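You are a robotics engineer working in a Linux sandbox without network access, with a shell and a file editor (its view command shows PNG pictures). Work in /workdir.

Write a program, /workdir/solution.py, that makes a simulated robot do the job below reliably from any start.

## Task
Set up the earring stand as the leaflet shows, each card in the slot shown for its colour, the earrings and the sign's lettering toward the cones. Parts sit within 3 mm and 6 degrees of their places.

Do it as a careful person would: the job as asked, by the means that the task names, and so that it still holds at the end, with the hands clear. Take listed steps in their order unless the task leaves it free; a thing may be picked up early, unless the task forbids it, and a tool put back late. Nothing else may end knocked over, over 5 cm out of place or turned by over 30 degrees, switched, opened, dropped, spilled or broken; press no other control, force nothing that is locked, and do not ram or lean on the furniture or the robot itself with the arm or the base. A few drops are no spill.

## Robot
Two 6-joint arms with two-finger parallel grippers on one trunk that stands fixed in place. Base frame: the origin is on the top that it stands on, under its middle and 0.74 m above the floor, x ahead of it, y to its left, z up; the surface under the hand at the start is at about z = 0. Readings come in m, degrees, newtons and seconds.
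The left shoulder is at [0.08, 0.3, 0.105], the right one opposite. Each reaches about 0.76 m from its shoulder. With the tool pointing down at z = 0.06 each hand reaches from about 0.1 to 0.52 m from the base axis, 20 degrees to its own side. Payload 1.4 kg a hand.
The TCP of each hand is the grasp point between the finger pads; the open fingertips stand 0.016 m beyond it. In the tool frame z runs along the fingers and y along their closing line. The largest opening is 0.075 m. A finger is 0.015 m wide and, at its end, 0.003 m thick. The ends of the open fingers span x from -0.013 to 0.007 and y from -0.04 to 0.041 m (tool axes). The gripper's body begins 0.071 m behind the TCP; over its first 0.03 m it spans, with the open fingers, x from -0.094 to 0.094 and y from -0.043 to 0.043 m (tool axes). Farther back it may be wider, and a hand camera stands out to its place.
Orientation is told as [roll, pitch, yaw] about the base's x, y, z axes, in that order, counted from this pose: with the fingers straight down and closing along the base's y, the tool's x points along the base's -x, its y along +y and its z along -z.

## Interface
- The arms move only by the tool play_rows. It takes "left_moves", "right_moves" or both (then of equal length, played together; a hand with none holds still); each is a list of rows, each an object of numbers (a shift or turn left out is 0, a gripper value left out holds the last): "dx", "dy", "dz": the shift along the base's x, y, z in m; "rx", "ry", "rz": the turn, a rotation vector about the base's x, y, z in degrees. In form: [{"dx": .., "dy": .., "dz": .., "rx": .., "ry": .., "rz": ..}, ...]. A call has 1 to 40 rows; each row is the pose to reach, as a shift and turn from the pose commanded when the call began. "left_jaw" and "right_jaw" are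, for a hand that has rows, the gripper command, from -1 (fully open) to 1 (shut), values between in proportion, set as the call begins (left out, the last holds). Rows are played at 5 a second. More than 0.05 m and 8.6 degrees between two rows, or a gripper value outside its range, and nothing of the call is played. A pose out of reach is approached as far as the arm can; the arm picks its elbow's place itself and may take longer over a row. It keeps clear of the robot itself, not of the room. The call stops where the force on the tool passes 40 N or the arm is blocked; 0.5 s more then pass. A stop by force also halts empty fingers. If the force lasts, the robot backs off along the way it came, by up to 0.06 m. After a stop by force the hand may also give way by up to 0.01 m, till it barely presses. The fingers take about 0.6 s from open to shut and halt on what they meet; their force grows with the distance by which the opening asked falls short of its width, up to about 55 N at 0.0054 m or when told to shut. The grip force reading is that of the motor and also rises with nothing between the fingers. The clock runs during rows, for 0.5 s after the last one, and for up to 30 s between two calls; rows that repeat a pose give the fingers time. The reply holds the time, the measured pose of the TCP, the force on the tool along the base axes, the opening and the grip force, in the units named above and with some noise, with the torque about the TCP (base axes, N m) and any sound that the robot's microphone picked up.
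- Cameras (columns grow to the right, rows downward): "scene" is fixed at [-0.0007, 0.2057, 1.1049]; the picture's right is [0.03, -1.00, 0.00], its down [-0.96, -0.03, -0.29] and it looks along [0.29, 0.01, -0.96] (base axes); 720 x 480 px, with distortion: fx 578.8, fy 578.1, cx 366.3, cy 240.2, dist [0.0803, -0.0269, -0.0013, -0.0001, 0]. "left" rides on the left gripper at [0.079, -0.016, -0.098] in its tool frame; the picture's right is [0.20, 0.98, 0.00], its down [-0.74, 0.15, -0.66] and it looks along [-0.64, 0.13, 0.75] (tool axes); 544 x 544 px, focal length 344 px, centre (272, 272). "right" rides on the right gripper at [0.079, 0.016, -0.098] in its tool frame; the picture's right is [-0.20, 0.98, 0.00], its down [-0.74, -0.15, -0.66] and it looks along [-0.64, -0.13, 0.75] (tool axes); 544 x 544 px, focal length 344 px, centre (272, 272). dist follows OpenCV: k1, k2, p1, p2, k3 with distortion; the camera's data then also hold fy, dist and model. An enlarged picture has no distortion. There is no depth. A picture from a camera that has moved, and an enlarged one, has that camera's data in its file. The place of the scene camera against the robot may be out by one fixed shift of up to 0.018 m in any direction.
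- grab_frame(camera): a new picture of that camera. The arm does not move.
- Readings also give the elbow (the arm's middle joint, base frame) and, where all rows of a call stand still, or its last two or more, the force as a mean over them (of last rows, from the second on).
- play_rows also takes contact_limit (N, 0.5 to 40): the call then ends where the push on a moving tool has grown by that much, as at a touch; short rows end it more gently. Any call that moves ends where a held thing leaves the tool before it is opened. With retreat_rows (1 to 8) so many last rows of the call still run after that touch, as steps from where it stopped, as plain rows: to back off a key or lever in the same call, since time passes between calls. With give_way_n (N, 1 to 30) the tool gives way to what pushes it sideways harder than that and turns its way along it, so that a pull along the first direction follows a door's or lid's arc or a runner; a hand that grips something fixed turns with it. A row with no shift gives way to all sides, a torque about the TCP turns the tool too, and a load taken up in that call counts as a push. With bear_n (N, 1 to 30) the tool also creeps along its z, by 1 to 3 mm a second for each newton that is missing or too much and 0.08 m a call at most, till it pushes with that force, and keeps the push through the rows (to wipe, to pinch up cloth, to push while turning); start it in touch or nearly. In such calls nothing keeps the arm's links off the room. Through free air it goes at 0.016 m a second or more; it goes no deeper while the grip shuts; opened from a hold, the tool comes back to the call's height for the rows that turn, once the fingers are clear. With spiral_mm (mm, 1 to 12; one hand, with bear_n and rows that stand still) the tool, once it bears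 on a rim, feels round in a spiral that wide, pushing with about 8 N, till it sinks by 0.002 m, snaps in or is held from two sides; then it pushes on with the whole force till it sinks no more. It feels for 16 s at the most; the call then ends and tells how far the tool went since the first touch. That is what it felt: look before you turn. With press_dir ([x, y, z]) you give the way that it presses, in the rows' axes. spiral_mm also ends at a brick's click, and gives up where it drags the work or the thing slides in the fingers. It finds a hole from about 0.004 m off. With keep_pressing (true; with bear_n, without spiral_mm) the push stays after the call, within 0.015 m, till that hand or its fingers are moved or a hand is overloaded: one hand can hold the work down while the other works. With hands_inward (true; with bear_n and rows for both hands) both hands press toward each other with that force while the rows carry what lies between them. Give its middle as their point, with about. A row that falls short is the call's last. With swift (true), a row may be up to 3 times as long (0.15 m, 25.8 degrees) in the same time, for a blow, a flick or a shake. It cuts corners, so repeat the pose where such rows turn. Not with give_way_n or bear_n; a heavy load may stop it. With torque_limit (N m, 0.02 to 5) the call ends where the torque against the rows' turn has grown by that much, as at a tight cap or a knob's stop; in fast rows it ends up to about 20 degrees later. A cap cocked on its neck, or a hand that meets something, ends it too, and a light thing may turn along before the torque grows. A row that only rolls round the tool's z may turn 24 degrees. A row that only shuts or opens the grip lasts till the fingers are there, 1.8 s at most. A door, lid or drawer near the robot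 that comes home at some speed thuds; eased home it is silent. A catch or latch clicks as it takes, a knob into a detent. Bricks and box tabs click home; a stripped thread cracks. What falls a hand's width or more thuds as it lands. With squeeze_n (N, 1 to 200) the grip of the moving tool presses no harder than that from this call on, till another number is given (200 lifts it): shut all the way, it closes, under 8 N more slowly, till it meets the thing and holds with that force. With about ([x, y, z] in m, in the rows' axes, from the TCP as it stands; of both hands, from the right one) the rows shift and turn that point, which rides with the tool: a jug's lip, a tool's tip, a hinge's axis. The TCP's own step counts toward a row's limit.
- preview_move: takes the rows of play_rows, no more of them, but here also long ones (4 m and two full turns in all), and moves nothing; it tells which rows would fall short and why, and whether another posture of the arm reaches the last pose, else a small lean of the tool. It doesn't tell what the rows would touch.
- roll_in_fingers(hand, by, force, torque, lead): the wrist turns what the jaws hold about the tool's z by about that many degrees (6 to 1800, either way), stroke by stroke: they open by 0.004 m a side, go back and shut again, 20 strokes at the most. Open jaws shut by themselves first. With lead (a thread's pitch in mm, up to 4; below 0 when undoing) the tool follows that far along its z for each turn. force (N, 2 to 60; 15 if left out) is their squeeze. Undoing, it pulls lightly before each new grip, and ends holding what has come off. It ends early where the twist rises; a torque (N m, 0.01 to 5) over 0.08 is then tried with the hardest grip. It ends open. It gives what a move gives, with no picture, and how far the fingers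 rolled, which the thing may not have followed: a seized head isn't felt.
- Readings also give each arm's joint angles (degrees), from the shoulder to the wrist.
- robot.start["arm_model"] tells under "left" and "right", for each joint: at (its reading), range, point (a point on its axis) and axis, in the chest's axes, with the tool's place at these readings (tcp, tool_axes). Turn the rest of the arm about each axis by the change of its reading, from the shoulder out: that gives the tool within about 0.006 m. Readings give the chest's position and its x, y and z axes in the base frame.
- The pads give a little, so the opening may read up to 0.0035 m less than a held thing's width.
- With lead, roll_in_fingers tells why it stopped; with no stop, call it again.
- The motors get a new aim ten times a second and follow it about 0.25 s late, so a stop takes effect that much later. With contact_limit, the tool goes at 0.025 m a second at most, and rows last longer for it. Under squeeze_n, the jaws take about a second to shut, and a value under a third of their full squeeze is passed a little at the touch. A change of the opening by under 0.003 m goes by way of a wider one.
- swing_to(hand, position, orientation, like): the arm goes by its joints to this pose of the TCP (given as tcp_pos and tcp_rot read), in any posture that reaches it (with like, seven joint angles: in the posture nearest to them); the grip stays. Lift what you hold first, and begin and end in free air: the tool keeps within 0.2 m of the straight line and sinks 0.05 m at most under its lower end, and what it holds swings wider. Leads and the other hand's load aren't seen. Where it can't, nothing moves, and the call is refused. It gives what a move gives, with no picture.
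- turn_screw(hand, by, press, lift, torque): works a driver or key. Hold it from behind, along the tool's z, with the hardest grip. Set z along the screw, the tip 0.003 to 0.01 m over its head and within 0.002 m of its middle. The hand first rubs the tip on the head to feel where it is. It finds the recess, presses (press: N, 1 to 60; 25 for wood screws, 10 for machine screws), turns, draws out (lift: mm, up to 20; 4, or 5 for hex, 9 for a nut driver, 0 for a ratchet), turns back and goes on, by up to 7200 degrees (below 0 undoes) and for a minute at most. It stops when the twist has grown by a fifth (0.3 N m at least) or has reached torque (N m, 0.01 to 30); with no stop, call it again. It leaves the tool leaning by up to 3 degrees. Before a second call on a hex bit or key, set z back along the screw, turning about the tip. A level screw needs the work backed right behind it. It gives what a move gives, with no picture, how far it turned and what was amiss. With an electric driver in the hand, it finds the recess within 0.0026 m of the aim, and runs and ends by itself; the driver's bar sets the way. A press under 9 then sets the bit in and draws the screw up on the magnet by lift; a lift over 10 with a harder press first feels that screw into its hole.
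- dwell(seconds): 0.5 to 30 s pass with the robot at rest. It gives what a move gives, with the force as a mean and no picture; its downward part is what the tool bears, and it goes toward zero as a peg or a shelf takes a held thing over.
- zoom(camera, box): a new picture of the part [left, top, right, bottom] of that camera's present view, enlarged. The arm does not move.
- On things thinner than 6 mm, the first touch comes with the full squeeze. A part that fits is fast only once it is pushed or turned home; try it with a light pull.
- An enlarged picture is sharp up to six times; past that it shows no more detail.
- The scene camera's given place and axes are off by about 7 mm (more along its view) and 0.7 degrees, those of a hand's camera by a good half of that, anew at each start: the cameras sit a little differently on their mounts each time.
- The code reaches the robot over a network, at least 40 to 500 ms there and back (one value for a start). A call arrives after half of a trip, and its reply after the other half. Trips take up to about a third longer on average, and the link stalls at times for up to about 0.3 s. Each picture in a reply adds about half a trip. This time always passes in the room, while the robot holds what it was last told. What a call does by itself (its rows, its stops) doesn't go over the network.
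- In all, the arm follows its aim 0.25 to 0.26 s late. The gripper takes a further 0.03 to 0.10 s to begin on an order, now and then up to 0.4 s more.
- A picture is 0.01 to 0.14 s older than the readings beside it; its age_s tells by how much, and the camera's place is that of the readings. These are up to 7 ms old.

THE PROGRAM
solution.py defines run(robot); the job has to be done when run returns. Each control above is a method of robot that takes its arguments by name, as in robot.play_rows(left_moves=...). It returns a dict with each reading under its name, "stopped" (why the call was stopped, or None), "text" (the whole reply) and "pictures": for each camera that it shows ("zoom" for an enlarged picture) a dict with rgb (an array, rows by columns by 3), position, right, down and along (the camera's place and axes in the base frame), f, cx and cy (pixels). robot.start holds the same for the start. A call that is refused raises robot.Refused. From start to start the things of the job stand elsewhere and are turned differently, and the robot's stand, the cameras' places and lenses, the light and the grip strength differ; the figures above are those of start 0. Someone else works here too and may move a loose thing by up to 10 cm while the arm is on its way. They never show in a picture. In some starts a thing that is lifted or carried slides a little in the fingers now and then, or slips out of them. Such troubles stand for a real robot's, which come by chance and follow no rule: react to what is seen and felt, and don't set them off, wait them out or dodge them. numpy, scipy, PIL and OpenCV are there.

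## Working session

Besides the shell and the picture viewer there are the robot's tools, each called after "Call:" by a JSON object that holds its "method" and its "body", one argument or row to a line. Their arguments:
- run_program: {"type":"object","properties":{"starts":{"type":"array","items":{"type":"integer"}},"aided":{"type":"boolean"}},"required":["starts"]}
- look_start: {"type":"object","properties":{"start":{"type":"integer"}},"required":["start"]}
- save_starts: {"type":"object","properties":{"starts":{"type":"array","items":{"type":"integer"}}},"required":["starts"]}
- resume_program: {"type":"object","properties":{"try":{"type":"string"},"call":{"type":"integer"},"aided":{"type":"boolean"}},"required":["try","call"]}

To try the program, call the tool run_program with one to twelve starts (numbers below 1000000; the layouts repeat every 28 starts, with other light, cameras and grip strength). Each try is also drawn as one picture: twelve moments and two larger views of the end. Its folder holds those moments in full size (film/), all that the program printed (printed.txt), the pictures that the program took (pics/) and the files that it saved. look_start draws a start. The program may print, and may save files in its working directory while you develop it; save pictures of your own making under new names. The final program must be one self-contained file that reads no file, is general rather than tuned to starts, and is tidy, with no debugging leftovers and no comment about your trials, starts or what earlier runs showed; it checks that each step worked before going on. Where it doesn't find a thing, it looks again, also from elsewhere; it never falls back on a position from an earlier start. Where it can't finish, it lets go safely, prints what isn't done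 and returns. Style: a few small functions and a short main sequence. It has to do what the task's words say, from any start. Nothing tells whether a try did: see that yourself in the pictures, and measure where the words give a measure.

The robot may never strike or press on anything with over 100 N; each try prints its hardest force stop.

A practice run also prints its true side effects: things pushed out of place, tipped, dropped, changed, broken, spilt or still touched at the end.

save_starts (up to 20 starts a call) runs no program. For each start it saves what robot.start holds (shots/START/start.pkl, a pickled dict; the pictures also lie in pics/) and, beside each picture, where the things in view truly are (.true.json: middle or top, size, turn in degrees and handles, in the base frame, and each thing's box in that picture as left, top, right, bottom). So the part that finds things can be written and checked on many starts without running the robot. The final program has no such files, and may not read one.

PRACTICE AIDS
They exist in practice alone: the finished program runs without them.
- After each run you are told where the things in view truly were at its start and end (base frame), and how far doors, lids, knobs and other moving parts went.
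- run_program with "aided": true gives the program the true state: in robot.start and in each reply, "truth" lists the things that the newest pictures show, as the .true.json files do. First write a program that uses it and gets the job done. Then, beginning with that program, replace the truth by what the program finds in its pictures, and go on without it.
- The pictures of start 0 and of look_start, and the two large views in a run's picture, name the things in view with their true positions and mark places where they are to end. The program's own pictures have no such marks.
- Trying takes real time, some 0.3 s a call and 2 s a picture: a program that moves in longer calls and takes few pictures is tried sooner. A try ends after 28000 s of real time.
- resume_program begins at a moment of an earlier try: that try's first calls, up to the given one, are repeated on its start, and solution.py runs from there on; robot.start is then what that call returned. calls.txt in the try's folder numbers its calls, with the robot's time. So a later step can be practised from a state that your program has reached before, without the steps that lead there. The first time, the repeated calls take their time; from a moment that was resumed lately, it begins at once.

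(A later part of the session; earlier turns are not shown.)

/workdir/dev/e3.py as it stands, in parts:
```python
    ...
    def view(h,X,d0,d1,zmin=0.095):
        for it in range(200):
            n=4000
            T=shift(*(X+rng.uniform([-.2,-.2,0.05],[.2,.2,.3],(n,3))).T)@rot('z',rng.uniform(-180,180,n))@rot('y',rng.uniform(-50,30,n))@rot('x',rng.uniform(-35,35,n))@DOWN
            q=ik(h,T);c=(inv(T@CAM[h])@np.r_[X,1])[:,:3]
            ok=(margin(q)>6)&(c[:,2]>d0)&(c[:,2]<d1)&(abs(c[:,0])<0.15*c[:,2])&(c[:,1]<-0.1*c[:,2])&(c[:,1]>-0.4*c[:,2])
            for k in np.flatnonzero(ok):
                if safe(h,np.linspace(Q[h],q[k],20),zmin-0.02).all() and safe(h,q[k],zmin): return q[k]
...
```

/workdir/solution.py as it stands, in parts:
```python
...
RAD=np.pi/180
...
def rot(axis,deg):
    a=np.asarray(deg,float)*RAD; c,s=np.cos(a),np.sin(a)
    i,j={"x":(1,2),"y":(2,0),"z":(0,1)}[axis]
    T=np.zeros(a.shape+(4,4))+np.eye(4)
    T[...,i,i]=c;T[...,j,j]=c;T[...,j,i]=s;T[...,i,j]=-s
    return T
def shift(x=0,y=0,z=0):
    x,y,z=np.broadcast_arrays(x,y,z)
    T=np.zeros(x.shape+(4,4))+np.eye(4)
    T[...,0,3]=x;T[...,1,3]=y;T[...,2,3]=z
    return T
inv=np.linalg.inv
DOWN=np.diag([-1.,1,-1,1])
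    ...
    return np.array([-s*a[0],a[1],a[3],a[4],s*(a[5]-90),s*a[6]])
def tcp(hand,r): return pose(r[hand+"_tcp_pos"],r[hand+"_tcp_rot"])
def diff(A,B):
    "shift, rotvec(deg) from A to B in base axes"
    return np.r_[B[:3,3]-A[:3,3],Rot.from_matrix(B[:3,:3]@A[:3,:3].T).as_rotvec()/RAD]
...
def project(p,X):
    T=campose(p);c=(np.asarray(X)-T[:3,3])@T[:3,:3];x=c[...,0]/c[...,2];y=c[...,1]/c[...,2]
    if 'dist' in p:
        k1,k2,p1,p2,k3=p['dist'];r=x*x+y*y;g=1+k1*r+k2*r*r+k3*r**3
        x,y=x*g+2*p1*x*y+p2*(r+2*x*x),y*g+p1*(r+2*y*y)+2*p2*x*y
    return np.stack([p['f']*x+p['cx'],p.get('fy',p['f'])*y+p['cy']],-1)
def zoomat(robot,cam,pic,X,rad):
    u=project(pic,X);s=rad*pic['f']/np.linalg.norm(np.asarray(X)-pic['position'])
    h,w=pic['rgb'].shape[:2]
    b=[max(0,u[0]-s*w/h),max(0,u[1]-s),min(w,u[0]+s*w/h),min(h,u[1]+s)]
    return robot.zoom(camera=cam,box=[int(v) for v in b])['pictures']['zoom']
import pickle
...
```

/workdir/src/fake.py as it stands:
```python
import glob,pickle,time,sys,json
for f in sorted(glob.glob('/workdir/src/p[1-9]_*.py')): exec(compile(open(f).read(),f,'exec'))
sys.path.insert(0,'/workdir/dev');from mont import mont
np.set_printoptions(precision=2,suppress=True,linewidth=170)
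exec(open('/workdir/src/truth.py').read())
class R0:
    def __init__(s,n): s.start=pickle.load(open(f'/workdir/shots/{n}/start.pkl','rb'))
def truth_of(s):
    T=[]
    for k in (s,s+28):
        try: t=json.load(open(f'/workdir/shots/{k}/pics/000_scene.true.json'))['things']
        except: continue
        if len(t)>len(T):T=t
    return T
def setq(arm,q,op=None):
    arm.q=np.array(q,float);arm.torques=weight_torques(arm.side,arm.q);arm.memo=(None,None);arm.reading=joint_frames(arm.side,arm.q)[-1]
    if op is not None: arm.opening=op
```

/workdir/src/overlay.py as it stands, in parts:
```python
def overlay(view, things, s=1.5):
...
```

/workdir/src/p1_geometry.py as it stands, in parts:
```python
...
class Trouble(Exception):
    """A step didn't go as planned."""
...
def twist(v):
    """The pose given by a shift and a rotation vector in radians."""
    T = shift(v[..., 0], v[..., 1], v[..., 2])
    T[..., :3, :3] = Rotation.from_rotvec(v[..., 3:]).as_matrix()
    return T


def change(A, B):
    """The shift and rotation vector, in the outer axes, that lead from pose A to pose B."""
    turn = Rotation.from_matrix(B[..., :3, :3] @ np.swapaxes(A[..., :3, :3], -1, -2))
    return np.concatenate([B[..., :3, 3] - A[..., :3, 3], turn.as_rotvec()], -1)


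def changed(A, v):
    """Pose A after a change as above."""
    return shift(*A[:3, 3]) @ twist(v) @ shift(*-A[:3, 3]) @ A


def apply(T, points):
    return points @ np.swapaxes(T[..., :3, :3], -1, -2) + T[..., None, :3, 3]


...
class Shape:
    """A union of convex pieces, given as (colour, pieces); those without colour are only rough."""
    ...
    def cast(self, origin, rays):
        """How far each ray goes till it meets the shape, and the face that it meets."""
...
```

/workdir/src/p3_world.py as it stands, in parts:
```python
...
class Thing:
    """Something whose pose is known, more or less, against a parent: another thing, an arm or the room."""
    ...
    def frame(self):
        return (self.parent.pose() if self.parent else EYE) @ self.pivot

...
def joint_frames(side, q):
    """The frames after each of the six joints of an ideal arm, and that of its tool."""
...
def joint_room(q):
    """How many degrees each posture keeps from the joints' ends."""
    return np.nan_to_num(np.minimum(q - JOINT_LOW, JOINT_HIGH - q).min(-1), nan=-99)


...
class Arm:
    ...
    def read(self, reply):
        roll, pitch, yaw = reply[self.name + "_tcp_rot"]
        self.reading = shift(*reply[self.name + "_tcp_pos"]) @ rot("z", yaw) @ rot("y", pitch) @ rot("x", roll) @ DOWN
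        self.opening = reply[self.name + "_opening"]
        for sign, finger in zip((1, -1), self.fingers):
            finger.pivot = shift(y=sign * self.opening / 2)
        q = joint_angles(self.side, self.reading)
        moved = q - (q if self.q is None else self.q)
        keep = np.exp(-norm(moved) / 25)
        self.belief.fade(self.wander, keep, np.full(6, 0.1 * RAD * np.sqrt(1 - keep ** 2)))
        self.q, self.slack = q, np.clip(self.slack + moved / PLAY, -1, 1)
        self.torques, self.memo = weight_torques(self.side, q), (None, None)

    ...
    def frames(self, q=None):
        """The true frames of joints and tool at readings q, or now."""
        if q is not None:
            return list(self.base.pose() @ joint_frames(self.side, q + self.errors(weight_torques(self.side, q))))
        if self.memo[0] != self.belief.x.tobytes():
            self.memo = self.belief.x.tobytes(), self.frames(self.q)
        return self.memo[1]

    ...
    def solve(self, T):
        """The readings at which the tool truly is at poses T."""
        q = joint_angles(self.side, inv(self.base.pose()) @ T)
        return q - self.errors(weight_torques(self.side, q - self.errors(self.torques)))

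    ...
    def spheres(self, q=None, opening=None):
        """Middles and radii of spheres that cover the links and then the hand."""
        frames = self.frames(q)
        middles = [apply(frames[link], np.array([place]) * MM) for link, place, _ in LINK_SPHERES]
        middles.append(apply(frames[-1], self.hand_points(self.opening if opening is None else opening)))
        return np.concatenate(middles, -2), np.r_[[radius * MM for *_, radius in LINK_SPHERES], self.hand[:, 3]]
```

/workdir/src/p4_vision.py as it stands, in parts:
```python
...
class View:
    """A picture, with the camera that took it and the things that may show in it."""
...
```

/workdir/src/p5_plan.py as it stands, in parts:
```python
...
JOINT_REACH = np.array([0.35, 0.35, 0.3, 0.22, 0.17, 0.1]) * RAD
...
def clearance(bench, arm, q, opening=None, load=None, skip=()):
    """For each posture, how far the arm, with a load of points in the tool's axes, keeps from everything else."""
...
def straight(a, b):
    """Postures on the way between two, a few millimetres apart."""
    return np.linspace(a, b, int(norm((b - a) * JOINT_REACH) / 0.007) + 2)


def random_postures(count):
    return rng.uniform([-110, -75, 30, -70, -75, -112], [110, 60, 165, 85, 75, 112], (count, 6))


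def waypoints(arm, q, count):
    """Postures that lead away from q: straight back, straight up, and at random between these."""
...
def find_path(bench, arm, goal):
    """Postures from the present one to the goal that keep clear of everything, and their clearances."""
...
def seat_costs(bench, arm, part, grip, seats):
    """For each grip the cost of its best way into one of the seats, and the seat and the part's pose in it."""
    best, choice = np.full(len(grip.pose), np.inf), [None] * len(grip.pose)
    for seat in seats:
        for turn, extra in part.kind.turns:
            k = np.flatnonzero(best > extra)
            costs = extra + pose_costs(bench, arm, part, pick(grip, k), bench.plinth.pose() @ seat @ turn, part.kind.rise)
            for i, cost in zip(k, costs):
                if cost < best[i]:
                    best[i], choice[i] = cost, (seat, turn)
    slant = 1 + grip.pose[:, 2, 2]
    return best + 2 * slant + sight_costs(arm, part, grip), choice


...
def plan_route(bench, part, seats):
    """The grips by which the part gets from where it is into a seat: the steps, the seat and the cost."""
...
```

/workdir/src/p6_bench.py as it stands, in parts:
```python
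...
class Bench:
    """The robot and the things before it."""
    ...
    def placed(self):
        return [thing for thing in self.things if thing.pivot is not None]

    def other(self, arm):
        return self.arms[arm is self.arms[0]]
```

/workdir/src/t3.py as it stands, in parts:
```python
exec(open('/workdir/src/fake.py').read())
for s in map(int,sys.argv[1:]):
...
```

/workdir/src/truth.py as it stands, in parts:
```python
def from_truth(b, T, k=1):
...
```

```bash
cd /workdir/src; cat > p7_act.py <<'E'

# ---------------------------------------------------------------- moving and looking

def play(bench, arm, poses, **options):
    """Sends the tool through these poses, given as the motors would read them."""
    rows = change(arm.aim, np.array(poses)) / [1, 1, 1, RAD, RAD, RAD]
    rows = [dict(zip(("dx", "dy", "dz", "rx", "ry", "rz"), map(float, row))) for row in rows]
    try:
        reply = bench.robot.play_rows(**{arm.name + "_moves": rows}, **options)
    except bench.robot.Refused as refusal:
        raise Trouble(f"a move was refused: {refusal}")
    for each in bench.arms:
        each.read(reply)
    arm.aim = arm.reading if reply["stopped"] else poses[-1]
    if reply["stopped"]:
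        raise Trouble(f"the {arm.name} arm was stopped: {reply['stopped']}")


def set_jaws(bench, arm, opening, **options):
    play(bench, arm, [arm.aim], **{arm.name + "_jaw": float(np.clip(1 - 2 * opening / FULL_OPENING, -1, 1))}, **options)


def follow(bench, arm, path, gaps):
    """Goes along a path of postures, slowly at its ends and where it is narrow."""
    lengths = norm(np.diff(path, axis=0) * JOINT_REACH, axis=1) + 1e-6
    run = np.cumsum(lengths)
    stride = np.clip(np.r_[0.008, gaps[1:-1], 0.008], 0.006, 0.04)[1:]
    stride = (stride + 0.35 * abs(run[:, None] - run)).min(1).clip(None, 0.01 + 0.5 * run)
    tools = joint_frames(arm.side, path)[-1]
    steps = change(tools[:-1], tools[1:])
    effort = np.maximum.reduce([lengths / stride, norm(steps[:, :3], axis=1) / 0.04, norm(steps[:, 3:], axis=1) / (7 * RAD)])
    clock = np.r_[0, np.cumsum(effort)]
    ticks = np.linspace(0, clock[-1], int(clock[-1]) + 2)[1:]
    poses = list(joint_frames(arm.side, np.transpose([np.interp(ticks, clock, joint) for joint in path.T]))[-1])
    poses = line(arm.aim, poses[0], 0.04) + poses[1:]
    while poses:
        turned = norm(change(arm.aim, np.array(poses[:40]))[:, 3:], axis=1) > 150 * RAD
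        count = turned.argmax() if turned.any() else 40
        play(bench, arm, poses[:count])
        poses = poses[count:]


def line(A, B, stride):
    step = change(A, B)
    count = int(max(norm(step[:3]) / stride, norm(step[3:]) / min(5 * stride, 8 * RAD))) + 1
    return [changed(A, step * (i + 1) / count) for i in range(count)]


def travel(bench, arm, goal, short=0.0):
    """Goes to a posture by a free way, or stops that much short of it."""
    if joint_room(goal) < 0:
        raise Trouble("the goal is out of reach")
    path, gaps = find_path(bench, arm, goal)
    k = norm((path - goal) * JOINT_REACH, axis=1) >= short
    count = np.flatnonzero(k)[-1] + 1 if k.any() else 0
    if count > 1:
        follow(bench, arm, path[:count], gaps[:count])


def nudge(bench, arm, T, stride=0.006):
    """Changes the command by as much as the tool is off pose T."""
    q = arm.solve(T)
    if joint_room(q) < -1:
        raise Trouble("the goal is out of reach")
    play(bench, arm, line(arm.aim, changed(arm.aim, change(arm.reading, joint_frames(arm.side, q)[-1])), stride))


def off_by(A, B, points):
    return apply(A, points) - apply(B, points)


def settle(bench, arm, T, points, within, tries=4):
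    """Corrects until these points of the tool are within so much of where pose T has them."""
    for _ in range(tries):
        error = norm(off_by(arm.pose(), T, points) * [1, 1, 0.4], axis=1).max()
        if error < within:
            break
        nudge(bench, arm, T)
    return norm(off_by(arm.pose(), T, points), axis=1).max()


def hand_view(bench, arm):
    picture = bench.robot.grab_frame(camera=arm.name)["pictures"][arm.name]
    return View(picture, arm.camera, bench.things + arm.fingers, bench.arms)


def scene_view(bench, point=None, radius=0.2):
    """An enlarged picture of the scene camera around a point, or of its whole view."""
    whole = View(bench.overview, bench.camera, [], [])
    middle, half = whole.size / 2, whole.size / 2
    if point is not None:
        point = apply(inv(bench.camera.pose()), np.array([point]))[0]
        half = half * np.clip(radius * whole.f / point[2] / half[1], 1 / 6, 1)
        middle = np.clip(whole.project(point), half, whole.size - half)
    picture = bench.robot.zoom(camera="scene", box=[int(v) for v in (*(middle - half), *(middle + half))])["pictures"]["zoom"]
    return View(picture, bench.camera, bench.things + [f for arm in bench.arms for f in arm.fingers], bench.arms)


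def observe(bench, view, *wanted):
    """Corrects the belief by a picture. Tells for each thing that should show how well it matched."""
    things = [thing for thing in bench.placed() if len(thing.shape.edges) and thing is not bench.table]
    match = align(view, [thing for thing in things if thing.seen])
    for thing in things:
        if not thing.seen or thing in wanted and match.get(thing, 1) < GOOD_MATCH:
            match.update(align(view, [thing]))
    for thing, quality in match.items():
        thing.seen |= quality > GOOD_MATCH
    return match


def vantage(bench, arm, points, distance, berth=0.03, unlike=()):
    """A free posture from which the hand's camera has a good view of these points."""
    q = random_postures(40000)
    cameras = arm.base.pose() @ joint_frames(arm.side, q)[-1] @ arm.camera.pivot
    target = np.mean(points, 0)
    local = np.einsum("nji,nj->ni", cameras[:, :3, :3], target - cameras[:, :3, 3])
    slopes = local[:, :2] / np.maximum(local[:, 2:], 1e-3)
    costs = 4 * norm(slopes - [0, -0.3], axis=1) + 5 * abs(np.log(np.maximum(local[:, 2], 1e-3) / distance))
    costs += 2 * norm((q - arm.q) * JOINT_REACH, axis=1) + 2 * (1 + cameras[:, 2, 2])
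    for posture in unlike:
        costs += np.clip(3 - norm(q - posture, axis=1) / 30, 0, None)
    k = np.argsort(costs)[:150]
    k = k[clearance(bench, arm, q[k]) >= berth][:25]
    if not len(k):
        raise Trouble("no place to look from was found")
    for i in k:
        costs[i] += 5 * hidden(bench, cameras[i, :3, 3], points).mean()
    return q[k[costs[k].argmin()]]


def hidden(bench, eye, points):
    """Which of the points have something well before them, seen from the eye."""
    depth = np.full(len(points), np.inf)
    for thing in bench.placed():
        back = inv(thing.pose())
        depth = np.minimum(depth, thing.shape.cast((back @ np.r_[eye, 1])[:3], (points - eye) @ back[:3, :3].T)[0])
    return (1 - depth) * norm(points - eye, axis=1) > 0.03


def park(bench, arm):
    """Folds the arm up, as far from the stand as there is room."""
    q = np.array([[arm.side * heading, -70, 150, 20, 0, 0] for heading in range(-30, 91, 15)], float)
    far = norm(arm.frames(q)[-1][:, :2, 3] - bench.plinth.pose()[:2, 3], axis=1)
    best = q[np.argmax(np.minimum(far, 0.5) - abs(q[:, 0]) / 2000 + 20 * clearance(bench, arm, q, skip=bench.arms))]
    if norm(best - arm.q) > 20:
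        travel(bench, arm, best)


# ---------------------------------------------------------------- handling a part

Seat = namedtuple("Seat", "pose supports")
FINGERTIPS = np.array([[0, 0, 0.016], [-0.02, 0, -0.01]])


def best_opening(bench, arm, q, width):
    """The opening around a part that leaves the fingers most room."""
    openings = np.minimum(width + np.array([0.005, 0.008, 0.012, 0.018, 0.026]), FULL_OPENING)
    gaps = clearance(bench, arm, np.tile(q, (len(openings), 1)), openings, skip=bench.arms + [arm.load])
    return openings[np.argmax(np.minimum(gaps, (openings - width) / 2) + 0.05 * openings)]


def take(bench, part, arm, grip):
    """Closes the hand on the part, wherever that is."""
    def goal():
        return part.pose() @ grip.pose

    set_jaws(bench, arm, best_opening(bench, arm, arm.solve(goal()), grip.width))
    travel(bench, arm, arm.solve(goal()), short=0.06)
    if observe(bench, hand_view(bench, arm), part).get(part, 1) < GOOD_MATCH:
        raise Trouble(f"the {part.name} isn't where it was")
    travel(bench, arm, arm.solve(goal()))
    if settle(bench, arm, goal(), FINGERTIPS, 0.001, 3) > 0.004:
        raise Trouble(f"the hand didn't get to the {part.name}")
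    off = change(EYE, inv(arm.pose()) @ goal()) * [1, 0, 1, 0, 1, 0]
    set_jaws(bench, arm, 0, squeeze_n=40)
    if not grip.width - 0.005 < arm.opening < grip.width + 0.003:
        raise Trouble(f"the hand missed the {part.name}")
    part.put(arm, twist(off), (1, 0.4, 1, 0.7, 1.5, 0.7), inv(grip.pose))
    arm.load, arm.width = part, grip.width


def let_go(bench, arm):
    opening = best_opening(bench, arm, arm.q, arm.width)
    arm.load = None
    set_jaws(bench, arm, opening)


def step_back(bench, arm):
    """Takes the hand a little way from what it is near."""
    q = waypoints(arm, arm.q, 60)
    q = q[joint_room(q) > 3]
    gaps = clearance(bench, arm, q)
    travel(bench, arm, q[np.argmax(np.minimum(gaps, 0.025) - 0.1 * norm((q - arm.q) * JOINT_REACH, axis=1))])


def pick_up(bench, part, step):
    take(bench, part, step.arm, step.grip)
    nudge(bench, step.arm, shift(z=part.lift) @ step.arm.pose())


def hand_over(bench, part, step):
    giver = part.parent
    travel(bench, giver, step.meeting)
    take(bench, part, step.arm, step.grip)
    let_go(bench, giver)
    step_back(bench, giver)
    park(bench, giver)


def seat_pose(bench, part, seat):
    """Where the part belongs, given how its supports truly stand."""
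    pose = bench.plinth.pose() @ seat.pose
    if not seat.supports:
        return pose
    mates = apply(pose, part.kind.mates)
    moves = np.array([apply(thing.pose() @ inv(thing.frame()), mate[None])[0] - mate for thing, mate in zip(seat.supports, mates)])
    across = mates[1] - mates[0]
    return changed(pose, np.r_[moves.mean(0), np.cross(across, moves[1] - moves[0]) / (across @ across)])


def insert(bench, part, seat, turn):
    """Feels the held part into its seat."""
    arm, kind = part.parent, part.kind

    def tool(height, aside=(0, 0)):
        return shift(z=height) @ seat_pose(bench, part, seat) @ shift(*aside) @ turn @ inv(part.pose()) @ arm.pose()

    def height():
        return off_by(part.pose(), seat_pose(bench, part, seat) @ turn, kind.mates)[:, 2].max()

    travel(bench, arm, arm.solve(tool(kind.rise)), short=0.025)
    observe(bench, hand_view(bench, arm), part)
    travel(bench, arm, arm.solve(tool(kind.rise)))
    mates = apply(inv(arm.pose()) @ part.pose(), kind.mates)
    for attempt in range(12):
        if attempt % 3 == 0:
            observe(bench, hand_view(bench, arm), part)
            observe(bench, scene_view(bench, part.pose()[:3, 3]), part)
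        aside = rng.normal(size=2) * 0.1 * MM * attempt
        settle(bench, arm, tool(kind.rise - 0.002, aside), mates, 0.0004)
        above = arm.aim
        play(bench, arm, line(above, shift(z=kind.depth - 0.007 - height()) @ above, 0.003))
        if height() < kind.depth - 0.004:
            play(bench, arm, line(arm.aim, shift(z=-0.002 - height()) @ arm.aim, 0.004))
            if height() < 0.003:
                return
        play(bench, arm, line(arm.aim, shift(z=0.003) @ above, 0.006))
    raise Trouble(f"the {part.name} didn't go in")


def set_down(bench, part, seat, turn):
    arm = part.parent
    insert(bench, part, seat, turn)
    part.put(bench.plinth, seat.pose, part.kind.play)
    let_go(bench, arm)
    step_back(bench, arm)
    observe(bench, hand_view(bench, arm), part)

E
python - <<'E'
s=open('p5_plan.py').read()
s=s.replace("bench.plinth.pose() @ seat @ turn","bench.plinth.pose() @ seat.pose @ turn")
open('p5_plan.py','w').write(s)
s=open('truth.py').read()
s=s[:s.index('SEATS =')]+'''def seats_of(b, k):
    sd = sorted([t for t in b.sides if t.parent is b.plinth], key=lambda t: t.pivot[0, 3]); rl = sorted([t for t in b.rails if t.parent is b.plinth], key=lambda t: -t.pivot[2, 3])
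    if k == 'side': S = [Seat(shift(x * MM, .02, .022), ()) for x in SIDE_X]
    elif k == 'cone': S = [Seat(shift(x * MM, -.066, .022), ()) for x in PEG_X]
    elif k in ('lower', 'upper', 'sign'): S = [Seat(dict(lower=shift(0, -.018, .045), upper=shift(0, .03, .095), sign=shift(0, .068, .1775))[k], sd)]
    else:
        i = 'yellow blue orange black red white green pink'.split().index(k)
        S = [Seat(shift(CARD_X[i % 4] * MM, .03 - .048 * (i // 4), .109 - .05 * (i // 4)), [rl[i // 4]] * 2)]
    return [s for s in S if not any(t.parent is b.plinth and np.allclose(t.pivot, s.pose) for t in b.things)]
def jobs_of(b): return [(b.sides,'side'),(b.sides,'side'),(b.rails,'lower'),(b.rails,'upper')]+[([b.cards[c]],c) for c in 'yellow blue orange black red white green pink'.split()]+[([b.sign],'sign'),(b.cones,'cone'),(b.cones,'cone')]
'''
open('truth.py','w').write(s)
E
cat > debug.py <<'E'

# ================= DEBUG
import pickle, time, traceback
np.set_printoptions(precision=2, suppress=True, linewidth=200)
DBG = dict(n=0, goal=None, views=[], t0=time.time(), calls=0)
def log(*a): print('[%d|%.0f|%.0f]' % (DBG['calls'], time.time() - DBG['t0'], time.process_time()), *a, flush=True)
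def _wrap(name, before=None, after=None):
    f = globals()[name]
    def g(*a, **k):
        if before: before(*a, **k)
        r = f(*a, **k)
        if after: after(r, *a, **k)
        return r
    globals()[name] = g
def _rel(b):
    if not DBG['goal']: return ''
    part, seat, turn = DBG['goal']
    S = seat_pose(b, part, seat); X = inv(S) @ part.pose() @ inv(turn)
    return 'rel %s' % (change(EYE, X) / UNITS)
def _obs(m, b, view, *wanted):
    DBG['n'] += 1; DBG['calls'] += 1
    cv2.imwrite('ov%03d.jpg' % DBG['n'], overlay(view, [t for t in b.placed() if t is not b.table]), [1, 88])
    DBG['views'].append(dict(n=DBG['n'], rgb=view.image.astype(np.uint8), f=view.f, c=view.centre, T=view.camera.pose(), cam=view.camera.name,
        things=[(t.name, t.pose(), t.parent.name if t.parent else None) for t in view.things if t.pivot is not None], spheres=[a.spheres() for a in b.arms]))
    log('  ov%d' % DBG['n'], view.camera.name, ' '.join('%s%s%.0f' % ('*' * (t in wanted), t.name[:4], x * 100) for t, x in m.items()), _rel(b))
_wrap('observe', after=_obs)
_play = play
def play(b, arm, poses, **o):
    r0 = b.robot.play_rows
    DBG['calls'] += 1
    try: _play(b, arm, poses, **o)
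    finally:
        r = DBG['reply']
        log('    ', arm.name[0], len(poses), o or '', 'lag', change(poses[-1], arm.reading) / UNITS, 'F', r[arm.name + '_wrist_force'], 'op %.1f %.0f' % (arm.opening * 1e3, r[arm.name + '_gripper_force']), _rel(b), r['stopped'] or '', r.get('sound') or '', *[l for l in r['text'].split('\n') if 'ound' in l or 'heard' in l])
_read = Arm.read
def _rd(self, reply): DBG['reply'] = reply; _read(self, reply)
Arm.read = _rd
def _ins(b, part, seat, turn): DBG['goal'] = part, seat, turn; log('INSERT', part.name)
_wrap('insert', before=_ins)
def _tk(b, part, arm, grip): DBG['goal'] = None; log('TAKE', part.name, arm.name, 'at', grip.pose[:3, 3] * 1e3, 'z', grip.pose[:3, 2], 'x', grip.pose[:3, 0])
_wrap('take', before=_tk)
E
cat > x5.py <<'E'

def run(robot):
    b = Bench(robot); from_truth(b, robot.start['truth'])
    try:
        for arm in b.arms:
            back = Thing(b.belief, 'b', Shape((GREY, [box((-2000, 2000), (-2000, 2000), (300, 310))]))).put(arm, EYE, np.zeros(6))
            log(align(View(robot.start['pictures'][arm.name], arm.camera, arm.fingers + [back], []), arm.fingers).values())
        for arm in b.arms:
            for q in (arm.q + [0, -25, 20, -2, 0, 0], [0, -25, 95, 65, 0, 0]):
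                p = straight(arm.q, np.array(q, float)); follow(b, arm, p, np.full(len(p), 0.03))
        for arm in b.arms: park(b, arm)
        observe(b, scene_view(b))
        for arm, board in zip(b.arms, (b.part_board, b.card_board)):
            seen = []
            for t in (board, b.plinth, b.plinth, board):
                seen.append(vantage(b, arm, apply(t.pose(), box((-.08, .08), (-.08, .08), [.02])), 0.28, 0.039, seen))
                travel(b, arm, seen[-1]); observe(b, hand_view(b, arm))
            park(b, arm)
        for parts, k in jobs_of(b)[:NJOBS]:
            parts = [p for p in parts if p.parent is not b.plinth and p.pivot is not None]
            (route, choice, cost), part = min([(plan_route(b, p, seats_of(b, k)), p) for p in parts], key=lambda r: r[0][2])
            log('ROUTE', k, [s.arm.name for s in route], cost)
            park(b, b.other(route[0].arm))
            pick_up(b, part, route[0])
            observe(b, hand_view(b, route[0].arm), part)
            observe(b, scene_view(b, part.pose()[:3, 3], 0.12), part)
            for step in route[1:]: hand_over(b, part, step)
            set_down(b, part, *choice)
            observe(b, scene_view(b, b.plinth.pose()[:3, 3] + [0, 0, 0.06], 0.17), part)
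    except Exception: log(traceback.format_exc())
    pickle.dump(DBG['views'], open('views.pkl', 'wb'))
NJOBS = 6
E
cat > build.sh <<'E'
#!/bin/bash
# usage: build.sh [extra files...]  (no args = final)
cd /workdir/src; cat p[1-9]_*.py "$@" > /workdir/solution.py; python -c "import ast;ast.parse(open('/workdir/solution.py').read())" && wc -l /workdir/solution.py
E
chmod +x build.sh
cat > sim.py <<'E'
exec(open('/workdir/src/fake.py').read())
class Fake:
    class Refused(Exception): pass
    def __init__(s,n):
        s.start=dict(R0(n).start);s.start['truth']=truth_of(n);s.r={k:v for k,v in s.start.items() if k!='pictures'};s.r['stopped']=None;s.rows=0;s.calls=0
        s.T={}
        for h in ('left','right'):
            a,b,c=s.r[h+'_tcp_rot'];s.T[h]=shift(*s.r[h+'_tcp_pos'])@rot('z',c)@rot('y',b)@rot('x',a)@DOWN
    def play_rows(s,**k):
        s.calls+=1
        for h in s.T:
            if h+'_moves' in k:
                R=np.array([[r[c] for c in ('dx','dy','dz','rx','ry','rz')] for r in k[h+'_moves']]);s.rows+=len(R)
                P=np.array([s.T[h]]+[changed(s.T[h],r*[1,1,1,RAD,RAD,RAD]) for r in R]);d=change(P[:-1],P[1:])
                assert len(R)<=40 and norm(d[:,:3],axis=1).max()<.05 and norm(d[:,3:],axis=1).max()<8.6*RAD,(len(R),d)
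                s.T[h]=P[-1];s.r[h+'_tcp_pos']=P[-1][:3,3];s.r[h+'_tcp_rot']=Rotation.from_matrix((P[-1]@DOWN)[:3,:3]).as_euler('xyz',True)
                if h+'_jaw' in k: s.r[h+'_opening']=(1-k[h+'_jaw'])/2*.075 if k[h+'_jaw']<1 else s.width
        return s.r
    def grab_frame(s,camera): return dict(pictures={camera:s.start['pictures'][camera]})
    def zoom(s,camera,box): return dict(pictures={'zoom':s.start['pictures'][camera]})
E
cat > t4.py <<'E'
exec(open('/workdir/src/sim.py').read())
exec(open('x5.py').read())
DBG=dict(views=[]);import traceback
def log(*a): print('%.0f'%(time.time()-t0),R.rows,R.calls,*a)
def align(*a): return {}
_t=take
def take(b,p,a,g): R.width=g.width;_t(b,p,a,g)
NJOBS=15
for s in map(int,sys.argv[1:]):
    t0=time.time();R=Fake(s);run(R)
E
export OMP_NUM_THREADS=1; python t4.py 9; rm -f views.pkl
```

```text
2 0 0 dict_values([])
2 0 0 dict_values([])
8 257 17 ROUTE side ['left'] 2.678900712578245
9 352 29 ROUTE side ['left'] 1.4265536616787218
13 435 41 ROUTE lower ['left'] 2.3291038334605383
20 526 54 ROUTE upper ['left'] 2.556486707254627
42 616 66 ROUTE yellow ['right'] 2.391674025480065
44 738 79 ROUTE blue ['right'] 2.691381950041471
46 822 91 ROUTE orange ['right'] 0.7045110032668274
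53 902 103 ROUTE black ['right'] 3.543673273805336
56 975 115 ROUTE red ['right'] 2.277387213591293
63 1059 127 ROUTE white ['right'] 1.1768194940823538
66 1144 139 ROUTE green ['right'] 1.1739461579535249
102 1175 144 Traceback (most recent call last):
  File "<string>", line 28, in run
  File "/workdir/src/p7_act.py", line 253, in set_down
    insert(bench, part, seat, turn)
    ~~~~~~^^^^^^^^^^^^^^^^^^^^^^^^^
  File "/workdir/src/p7_act.py", line 231, in insert
    travel(bench, arm, arm.solve(tool(kind.rise)), short=0.025)
    ~~~~~~^^^^^^^^^^^^^^^^^^^^^^^^^^^^^^^^^^^^^^^^^^^^^^^^^^^^^
  File "/workdir/src/p7_act.py", line 53, in travel
    path, gaps = find_path(bench, arm, goal)
                 ~~~~~~~~~^^^^^^^^^^^^^^^^^^
  File "/workdir/src/p5_plan.py", line 105, in find_path
    raise Trouble("no free way was found")
Trouble: no free way was found
```

```bash
cd /workdir; ls; ls src; wc -l src/*.py
```

```text
dev
pics
runs
shots
solution.py
src
start0
v
build.sh
debug.py
fake.py
overlay.py
p1_geometry.py
p2_kit.py
p3_world.py
p4_vision.py
p5_plan.py
p6_bench.py
p7_act.py
sim.py
t1.py
t2.py
t3.py
t4.py
truth.py
x5.py
   41 src/debug.py
   17 src/fake.py
    9 src/overlay.py
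  156 src/p1_geometry.py
   37 src/p2_kit.py
  208 src/p3_world.py
  201 src/p4_vision.py
  236 src/p5_plan.py
   74 src/p6_bench.py
  258 src/p7_act.py
   20 src/sim.py
   34 src/t1.py
   36 src/t2.py
   16 src/t3.py
   10 src/t4.py
   30 src/truth.py
   32 src/x5.py
 1415 total
```

```bash
cd /workdir/src; cat p1_geometry.py p2_kit.py
```

```text
"""Sets up the earring stand.

A Kalman filter holds the poses of all things and the errors of the arms and cameras; it is fed by
matching the things' edges in pictures. Each part is found, picked up, passed to the other hand
where needed, felt into its seat and checked there.
Lengths are in m and angles in degrees, except that shapes and spreads are written in mm.
"""
from collections import namedtuple

import cv2
import numpy as np
from scipy.linalg import block_diag
from scipy.sparse.csgraph import dijkstra
from scipy.spatial import ConvexHull
from scipy.spatial.distance import cdist
from scipy.spatial.transform import Rotation

MM, RAD = 1e-3, np.pi / 180
UNITS = np.array([MM, MM, MM, RAD, RAD, RAD])
EYE = np.eye(4)
inv, norm = np.linalg.inv, np.linalg.norm
rng = np.random.default_rng(0)


class Trouble(Exception):
    """A step didn't go as planned."""


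# ---------------------------------------------------------------- geometry

def shift(x=0, y=0, z=0):
    x, y, z = np.broadcast_arrays(x, y, z)
    T = np.zeros(x.shape + (4, 4)) + EYE
    T[..., 0, 3], T[..., 1, 3], T[..., 2, 3] = x, y, z
    return T


def rot(axis, degrees):
    angle = np.asarray(degrees, float) * RAD
    i, j = {"x": (1, 2), "y": (2, 0), "z": (0, 1)}[axis]
    T = np.zeros(angle.shape + (4, 4)) + EYE
    T[..., i, i] = T[..., j, j] = np.cos(angle)
    T[..., j, i], T[..., i, j] = np.sin(angle), -np.sin(angle)
    return T


def twist(v):
    """The pose given by a shift and a rotation vector in radians."""
    T = shift(v[..., 0], v[..., 1], v[..., 2])
    T[..., :3, :3] = Rotation.from_rotvec(v[..., 3:]).as_matrix()
    return T


def change(A, B):
    """The shift and rotation vector, in the outer axes, that lead from pose A to pose B."""
    turn = Rotation.from_matrix(B[..., :3, :3] @ np.swapaxes(A[..., :3, :3], -1, -2))
    return np.concatenate([B[..., :3, 3] - A[..., :3, 3], turn.as_rotvec()], -1)


def changed(A, v):
    """Pose A after a change as above."""
    return shift(*A[:3, 3]) @ twist(v) @ shift(*-A[:3, 3]) @ A


def apply(T, points):
    return points @ np.swapaxes(T[..., :3, :3], -1, -2) + T[..., None, :3, 3]


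def adjoint(T):
    """Carries a small motion from the axes of T to the outer axes."""
    R = T[:3, :3]
    return np.block([[R, np.cross(T[:3, 3], R.T).T], [0 * R, R]])


def box(xs, ys, zs):
    return np.array([(x, y, z) for x in xs for y in ys for z in zs], float)


def span(middle, width):
    return middle - width / 2, middle + width / 2


def lathe(profile, x=0, y=0, sides=16):
    angles = np.arange(sides) * 2 * np.pi / sides
    return np.array([(x + r * np.cos(a), y + r * np.sin(a), z) for r, z in profile for a in angles])


def carve(block, *cuts):
    """The boxes that are left of a block when the cuts are taken out."""
    pieces = [np.array(block, float)]
    for cut in np.array(cuts, float):
        rest = []
        for piece in pieces:
            if (piece[:, 0] >= cut[:, 1]).any() or (piece[:, 1] <= cut[:, 0]).any():
                rest.append(piece)
                continue
            for axis in (2, 1, 0):
                for end in (0, 1):
                    if (cut[axis, end] - piece[axis, end]) * (1 - 2 * end) > 0:
                        rest.append(piece.copy())
                        rest[-1][axis, 1 - end] = piece[axis, end] = cut[axis, end]
        pieces = rest
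    return [box(*piece) for piece in pieces]


class Shape:
    """A union of convex pieces, given as (colour, pieces); those without colour are only rough."""

    def __init__(self, *groups):
        planes, colours, edges, corners, self.starts = [], [], [], [], []
        for colour, pieces in groups:
            for points in pieces:
                points = np.array(points, float) * MM
                hull = ConvexHull(points)
                faces, normals = np.unique(hull.equations.round(6) + 0.0, axis=0), hull.equations[:, :3]
                self.starts.append(len(planes))
                planes += list(faces)
                colours += [colour or (np.nan,) * 3] * len(faces)
                corners += list(points)
                edges += [[*points[np.delete(hull.simplices[i], k)], normals[i], normals[j]]
                          for (i, k), j in np.ndenumerate(hull.neighbors)
                          if colour and j > i and normals[i] @ normals[j] < 0.9999]
        self.planes, self.colours = np.array(planes, np.float32), np.array(colours, float)
        self.edges, self.corners = np.reshape(edges, (-1, 4, 3)), np.array(corners)
        self.piece = np.searchsorted(self.starts, np.arange(len(planes)), "right") - 1
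        self.low, self.high = self.corners.min(0), self.corners.max(0)
        self.middle, self.colour = (self.low + self.high) / 2, groups[0][0]

    def distance(self, points):
        """A lower bound of each point's distance from the shape; below 0 inside."""
        heights = self.planes[:, :3] @ points.T.astype(np.float32) + self.planes[:, 3:]
        return np.maximum.reduceat(heights, self.starts).min(0)

    def filling(self, step):
        """Points that fill the shape, about a step apart."""
        grid = box(*[np.linspace(a, b, int((b - a) / step) + 2) for a, b in zip(self.low, self.high)])
        points = np.vstack([self.corners, grid[self.distance(grid) < 1e-5]])
        return points[np.unique((points / step * 2).round(), axis=0, return_index=True)[1]]

    def cast(self, origin, rays):
        """How far each ray goes till it meets the shape, and the face that it meets."""
        depth, face = np.full(len(rays), np.inf), np.zeros(len(rays), int)
        with np.errstate(all="ignore"):
            a, b = (self.low - origin) / rays, (self.high - origin) / rays
            near = np.maximum(np.minimum(a, b).max(1), 0) <= np.maximum(a, b).min(1)
            if near.any():
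                slope = self.planes[:, :3] @ rays[near].T.astype(np.float32) + np.float32(1e-12)
                hit = -(self.planes @ np.r_[origin, 1]).astype(np.float32)[:, None] / slope
                front = np.where(slope < 0, hit, -np.inf)
                enter = np.maximum.reduceat(front, self.starts)
                leave = np.minimum.reduceat(np.where(slope > 0, hit, np.inf), self.starts)
                enter[(enter > leave) | (enter < 0)] = np.inf
                depth[near] = enter.min(0)
                face[near] = np.where(self.piece[:, None] == enter.argmin(0), front, -np.inf).argmax(0)
        return depth, face


# ---------------------------------------------------------------- the kit

SLATE, OAK, BEECH, WALNUT = (70, 75, 82), (215, 175, 115), (235, 195, 135), (125, 88, 72)
TEAK, NAVY, BRASS, CHALK = (175, 122, 82), (45, 50, 75), (200, 160, 50), (225, 222, 212)
GREY, BLACK = (145, 150, 160), (55, 55, 55)
CARD_COLOURS = {"yellow": (220, 190, 40), "blue": (40, 85, 165), "orange": (230, 115, 45), "black": (45, 45, 45),
                "red": (175, 45, 45), "white": (235, 232, 222), "green": (50, 125, 60), "pink": (235, 150, 190)}
ALL = (-999, 999)
CARD_X, SIDE_X, PEG_X = (-84, -28, 28, 84), (-120, 120), (-56, 56)
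TOP = 2.5

PLINTH = Shape((SLATE, carve((span(0, 280), span(0, 184), (TOP, 22)),
                             *[(span(x, 7), span(20, 91), (3, 22)) for x in SIDE_X])),
               (BRASS, [lathe([(3, 22), (3, 36)], x, -66, 12) for x in PEG_X]))
SIDE = Shape((OAK, carve((span(0, 6), span(0, 122), (0, 183)),
                         (ALL, (-61, 35.2), (88, 183)), (ALL, (-61, -14.5), (38, 183)),
                         (ALL, span(10, 23.5), (80, 183)), (ALL, span(-38, 23.5), (30, 183)),
                         (ALL, span(48, 5.2), (163.5, 183))) + [box(span(0, 6), span(0, 89), (-18, 0))]))
RAIL = Shape((WALNUT, carve((span(0, 270), span(0, 22), (0, 26)),
                            *[(span(x, 7.5), ALL, (0, 7)) for x in SIDE_X],
                            *[(span(x, 51), span(0, 4.4), (14, 26)) for x in CARD_X])))
SIGN = Shape((NAVY, carve((span(0, 270), span(0, 4), (0, 48)), *[(span(x, 7.5), ALL, (0, 8)) for x in SIDE_X])))
CONE = Shape((CHALK, [lathe([(14, 0), (14, 15), (4, 54)], sides=20)]))
CARDS = {name: Shape((colour, [box(span(0, 48), span(0, 1.5), (0, 64))]),
                     (None, [np.vstack([box(span(x, 8), (-8, -0.75), (17, 34)), box(span(x, 2), (-3, -0.75), [46])])
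                             for x in (-10, 10)]))
         for name, colour in CARD_COLOURS.items()}
PART_BOARD = Shape((BEECH, [box(span(0, 300), span(0, 260), (TOP, 9))]),
                   (TEAK, [box(span(0, 280), span(109, 28), (9, 27))]
                    + [box(span(0, 140), span(y, 9.5), (9, 20)) for y in (31.75, 46.25)]))
CARD_BOARD = Shape((BEECH, [box(span(0, 260), span(0, 260), (TOP, 9))]),
                   *[(TEAK, carve((span(0, 241), span(y, 22), (9, 23)),
                                  *[(span(x, 50.5), span(y, 3.8), (12, 23)) for x in CARD_X])) for y in (-5, 75)])
LEAFLET = Shape((CHALK, [[(x, y + t, z) for x in (-220, 220) for y, z in ((-70, 0), (70, 266)) for t in (0, 3)]]))
TABLE = Shape((GREY, [box((-300, 1000), (-1200, 1200), (-30, TOP))]))
```

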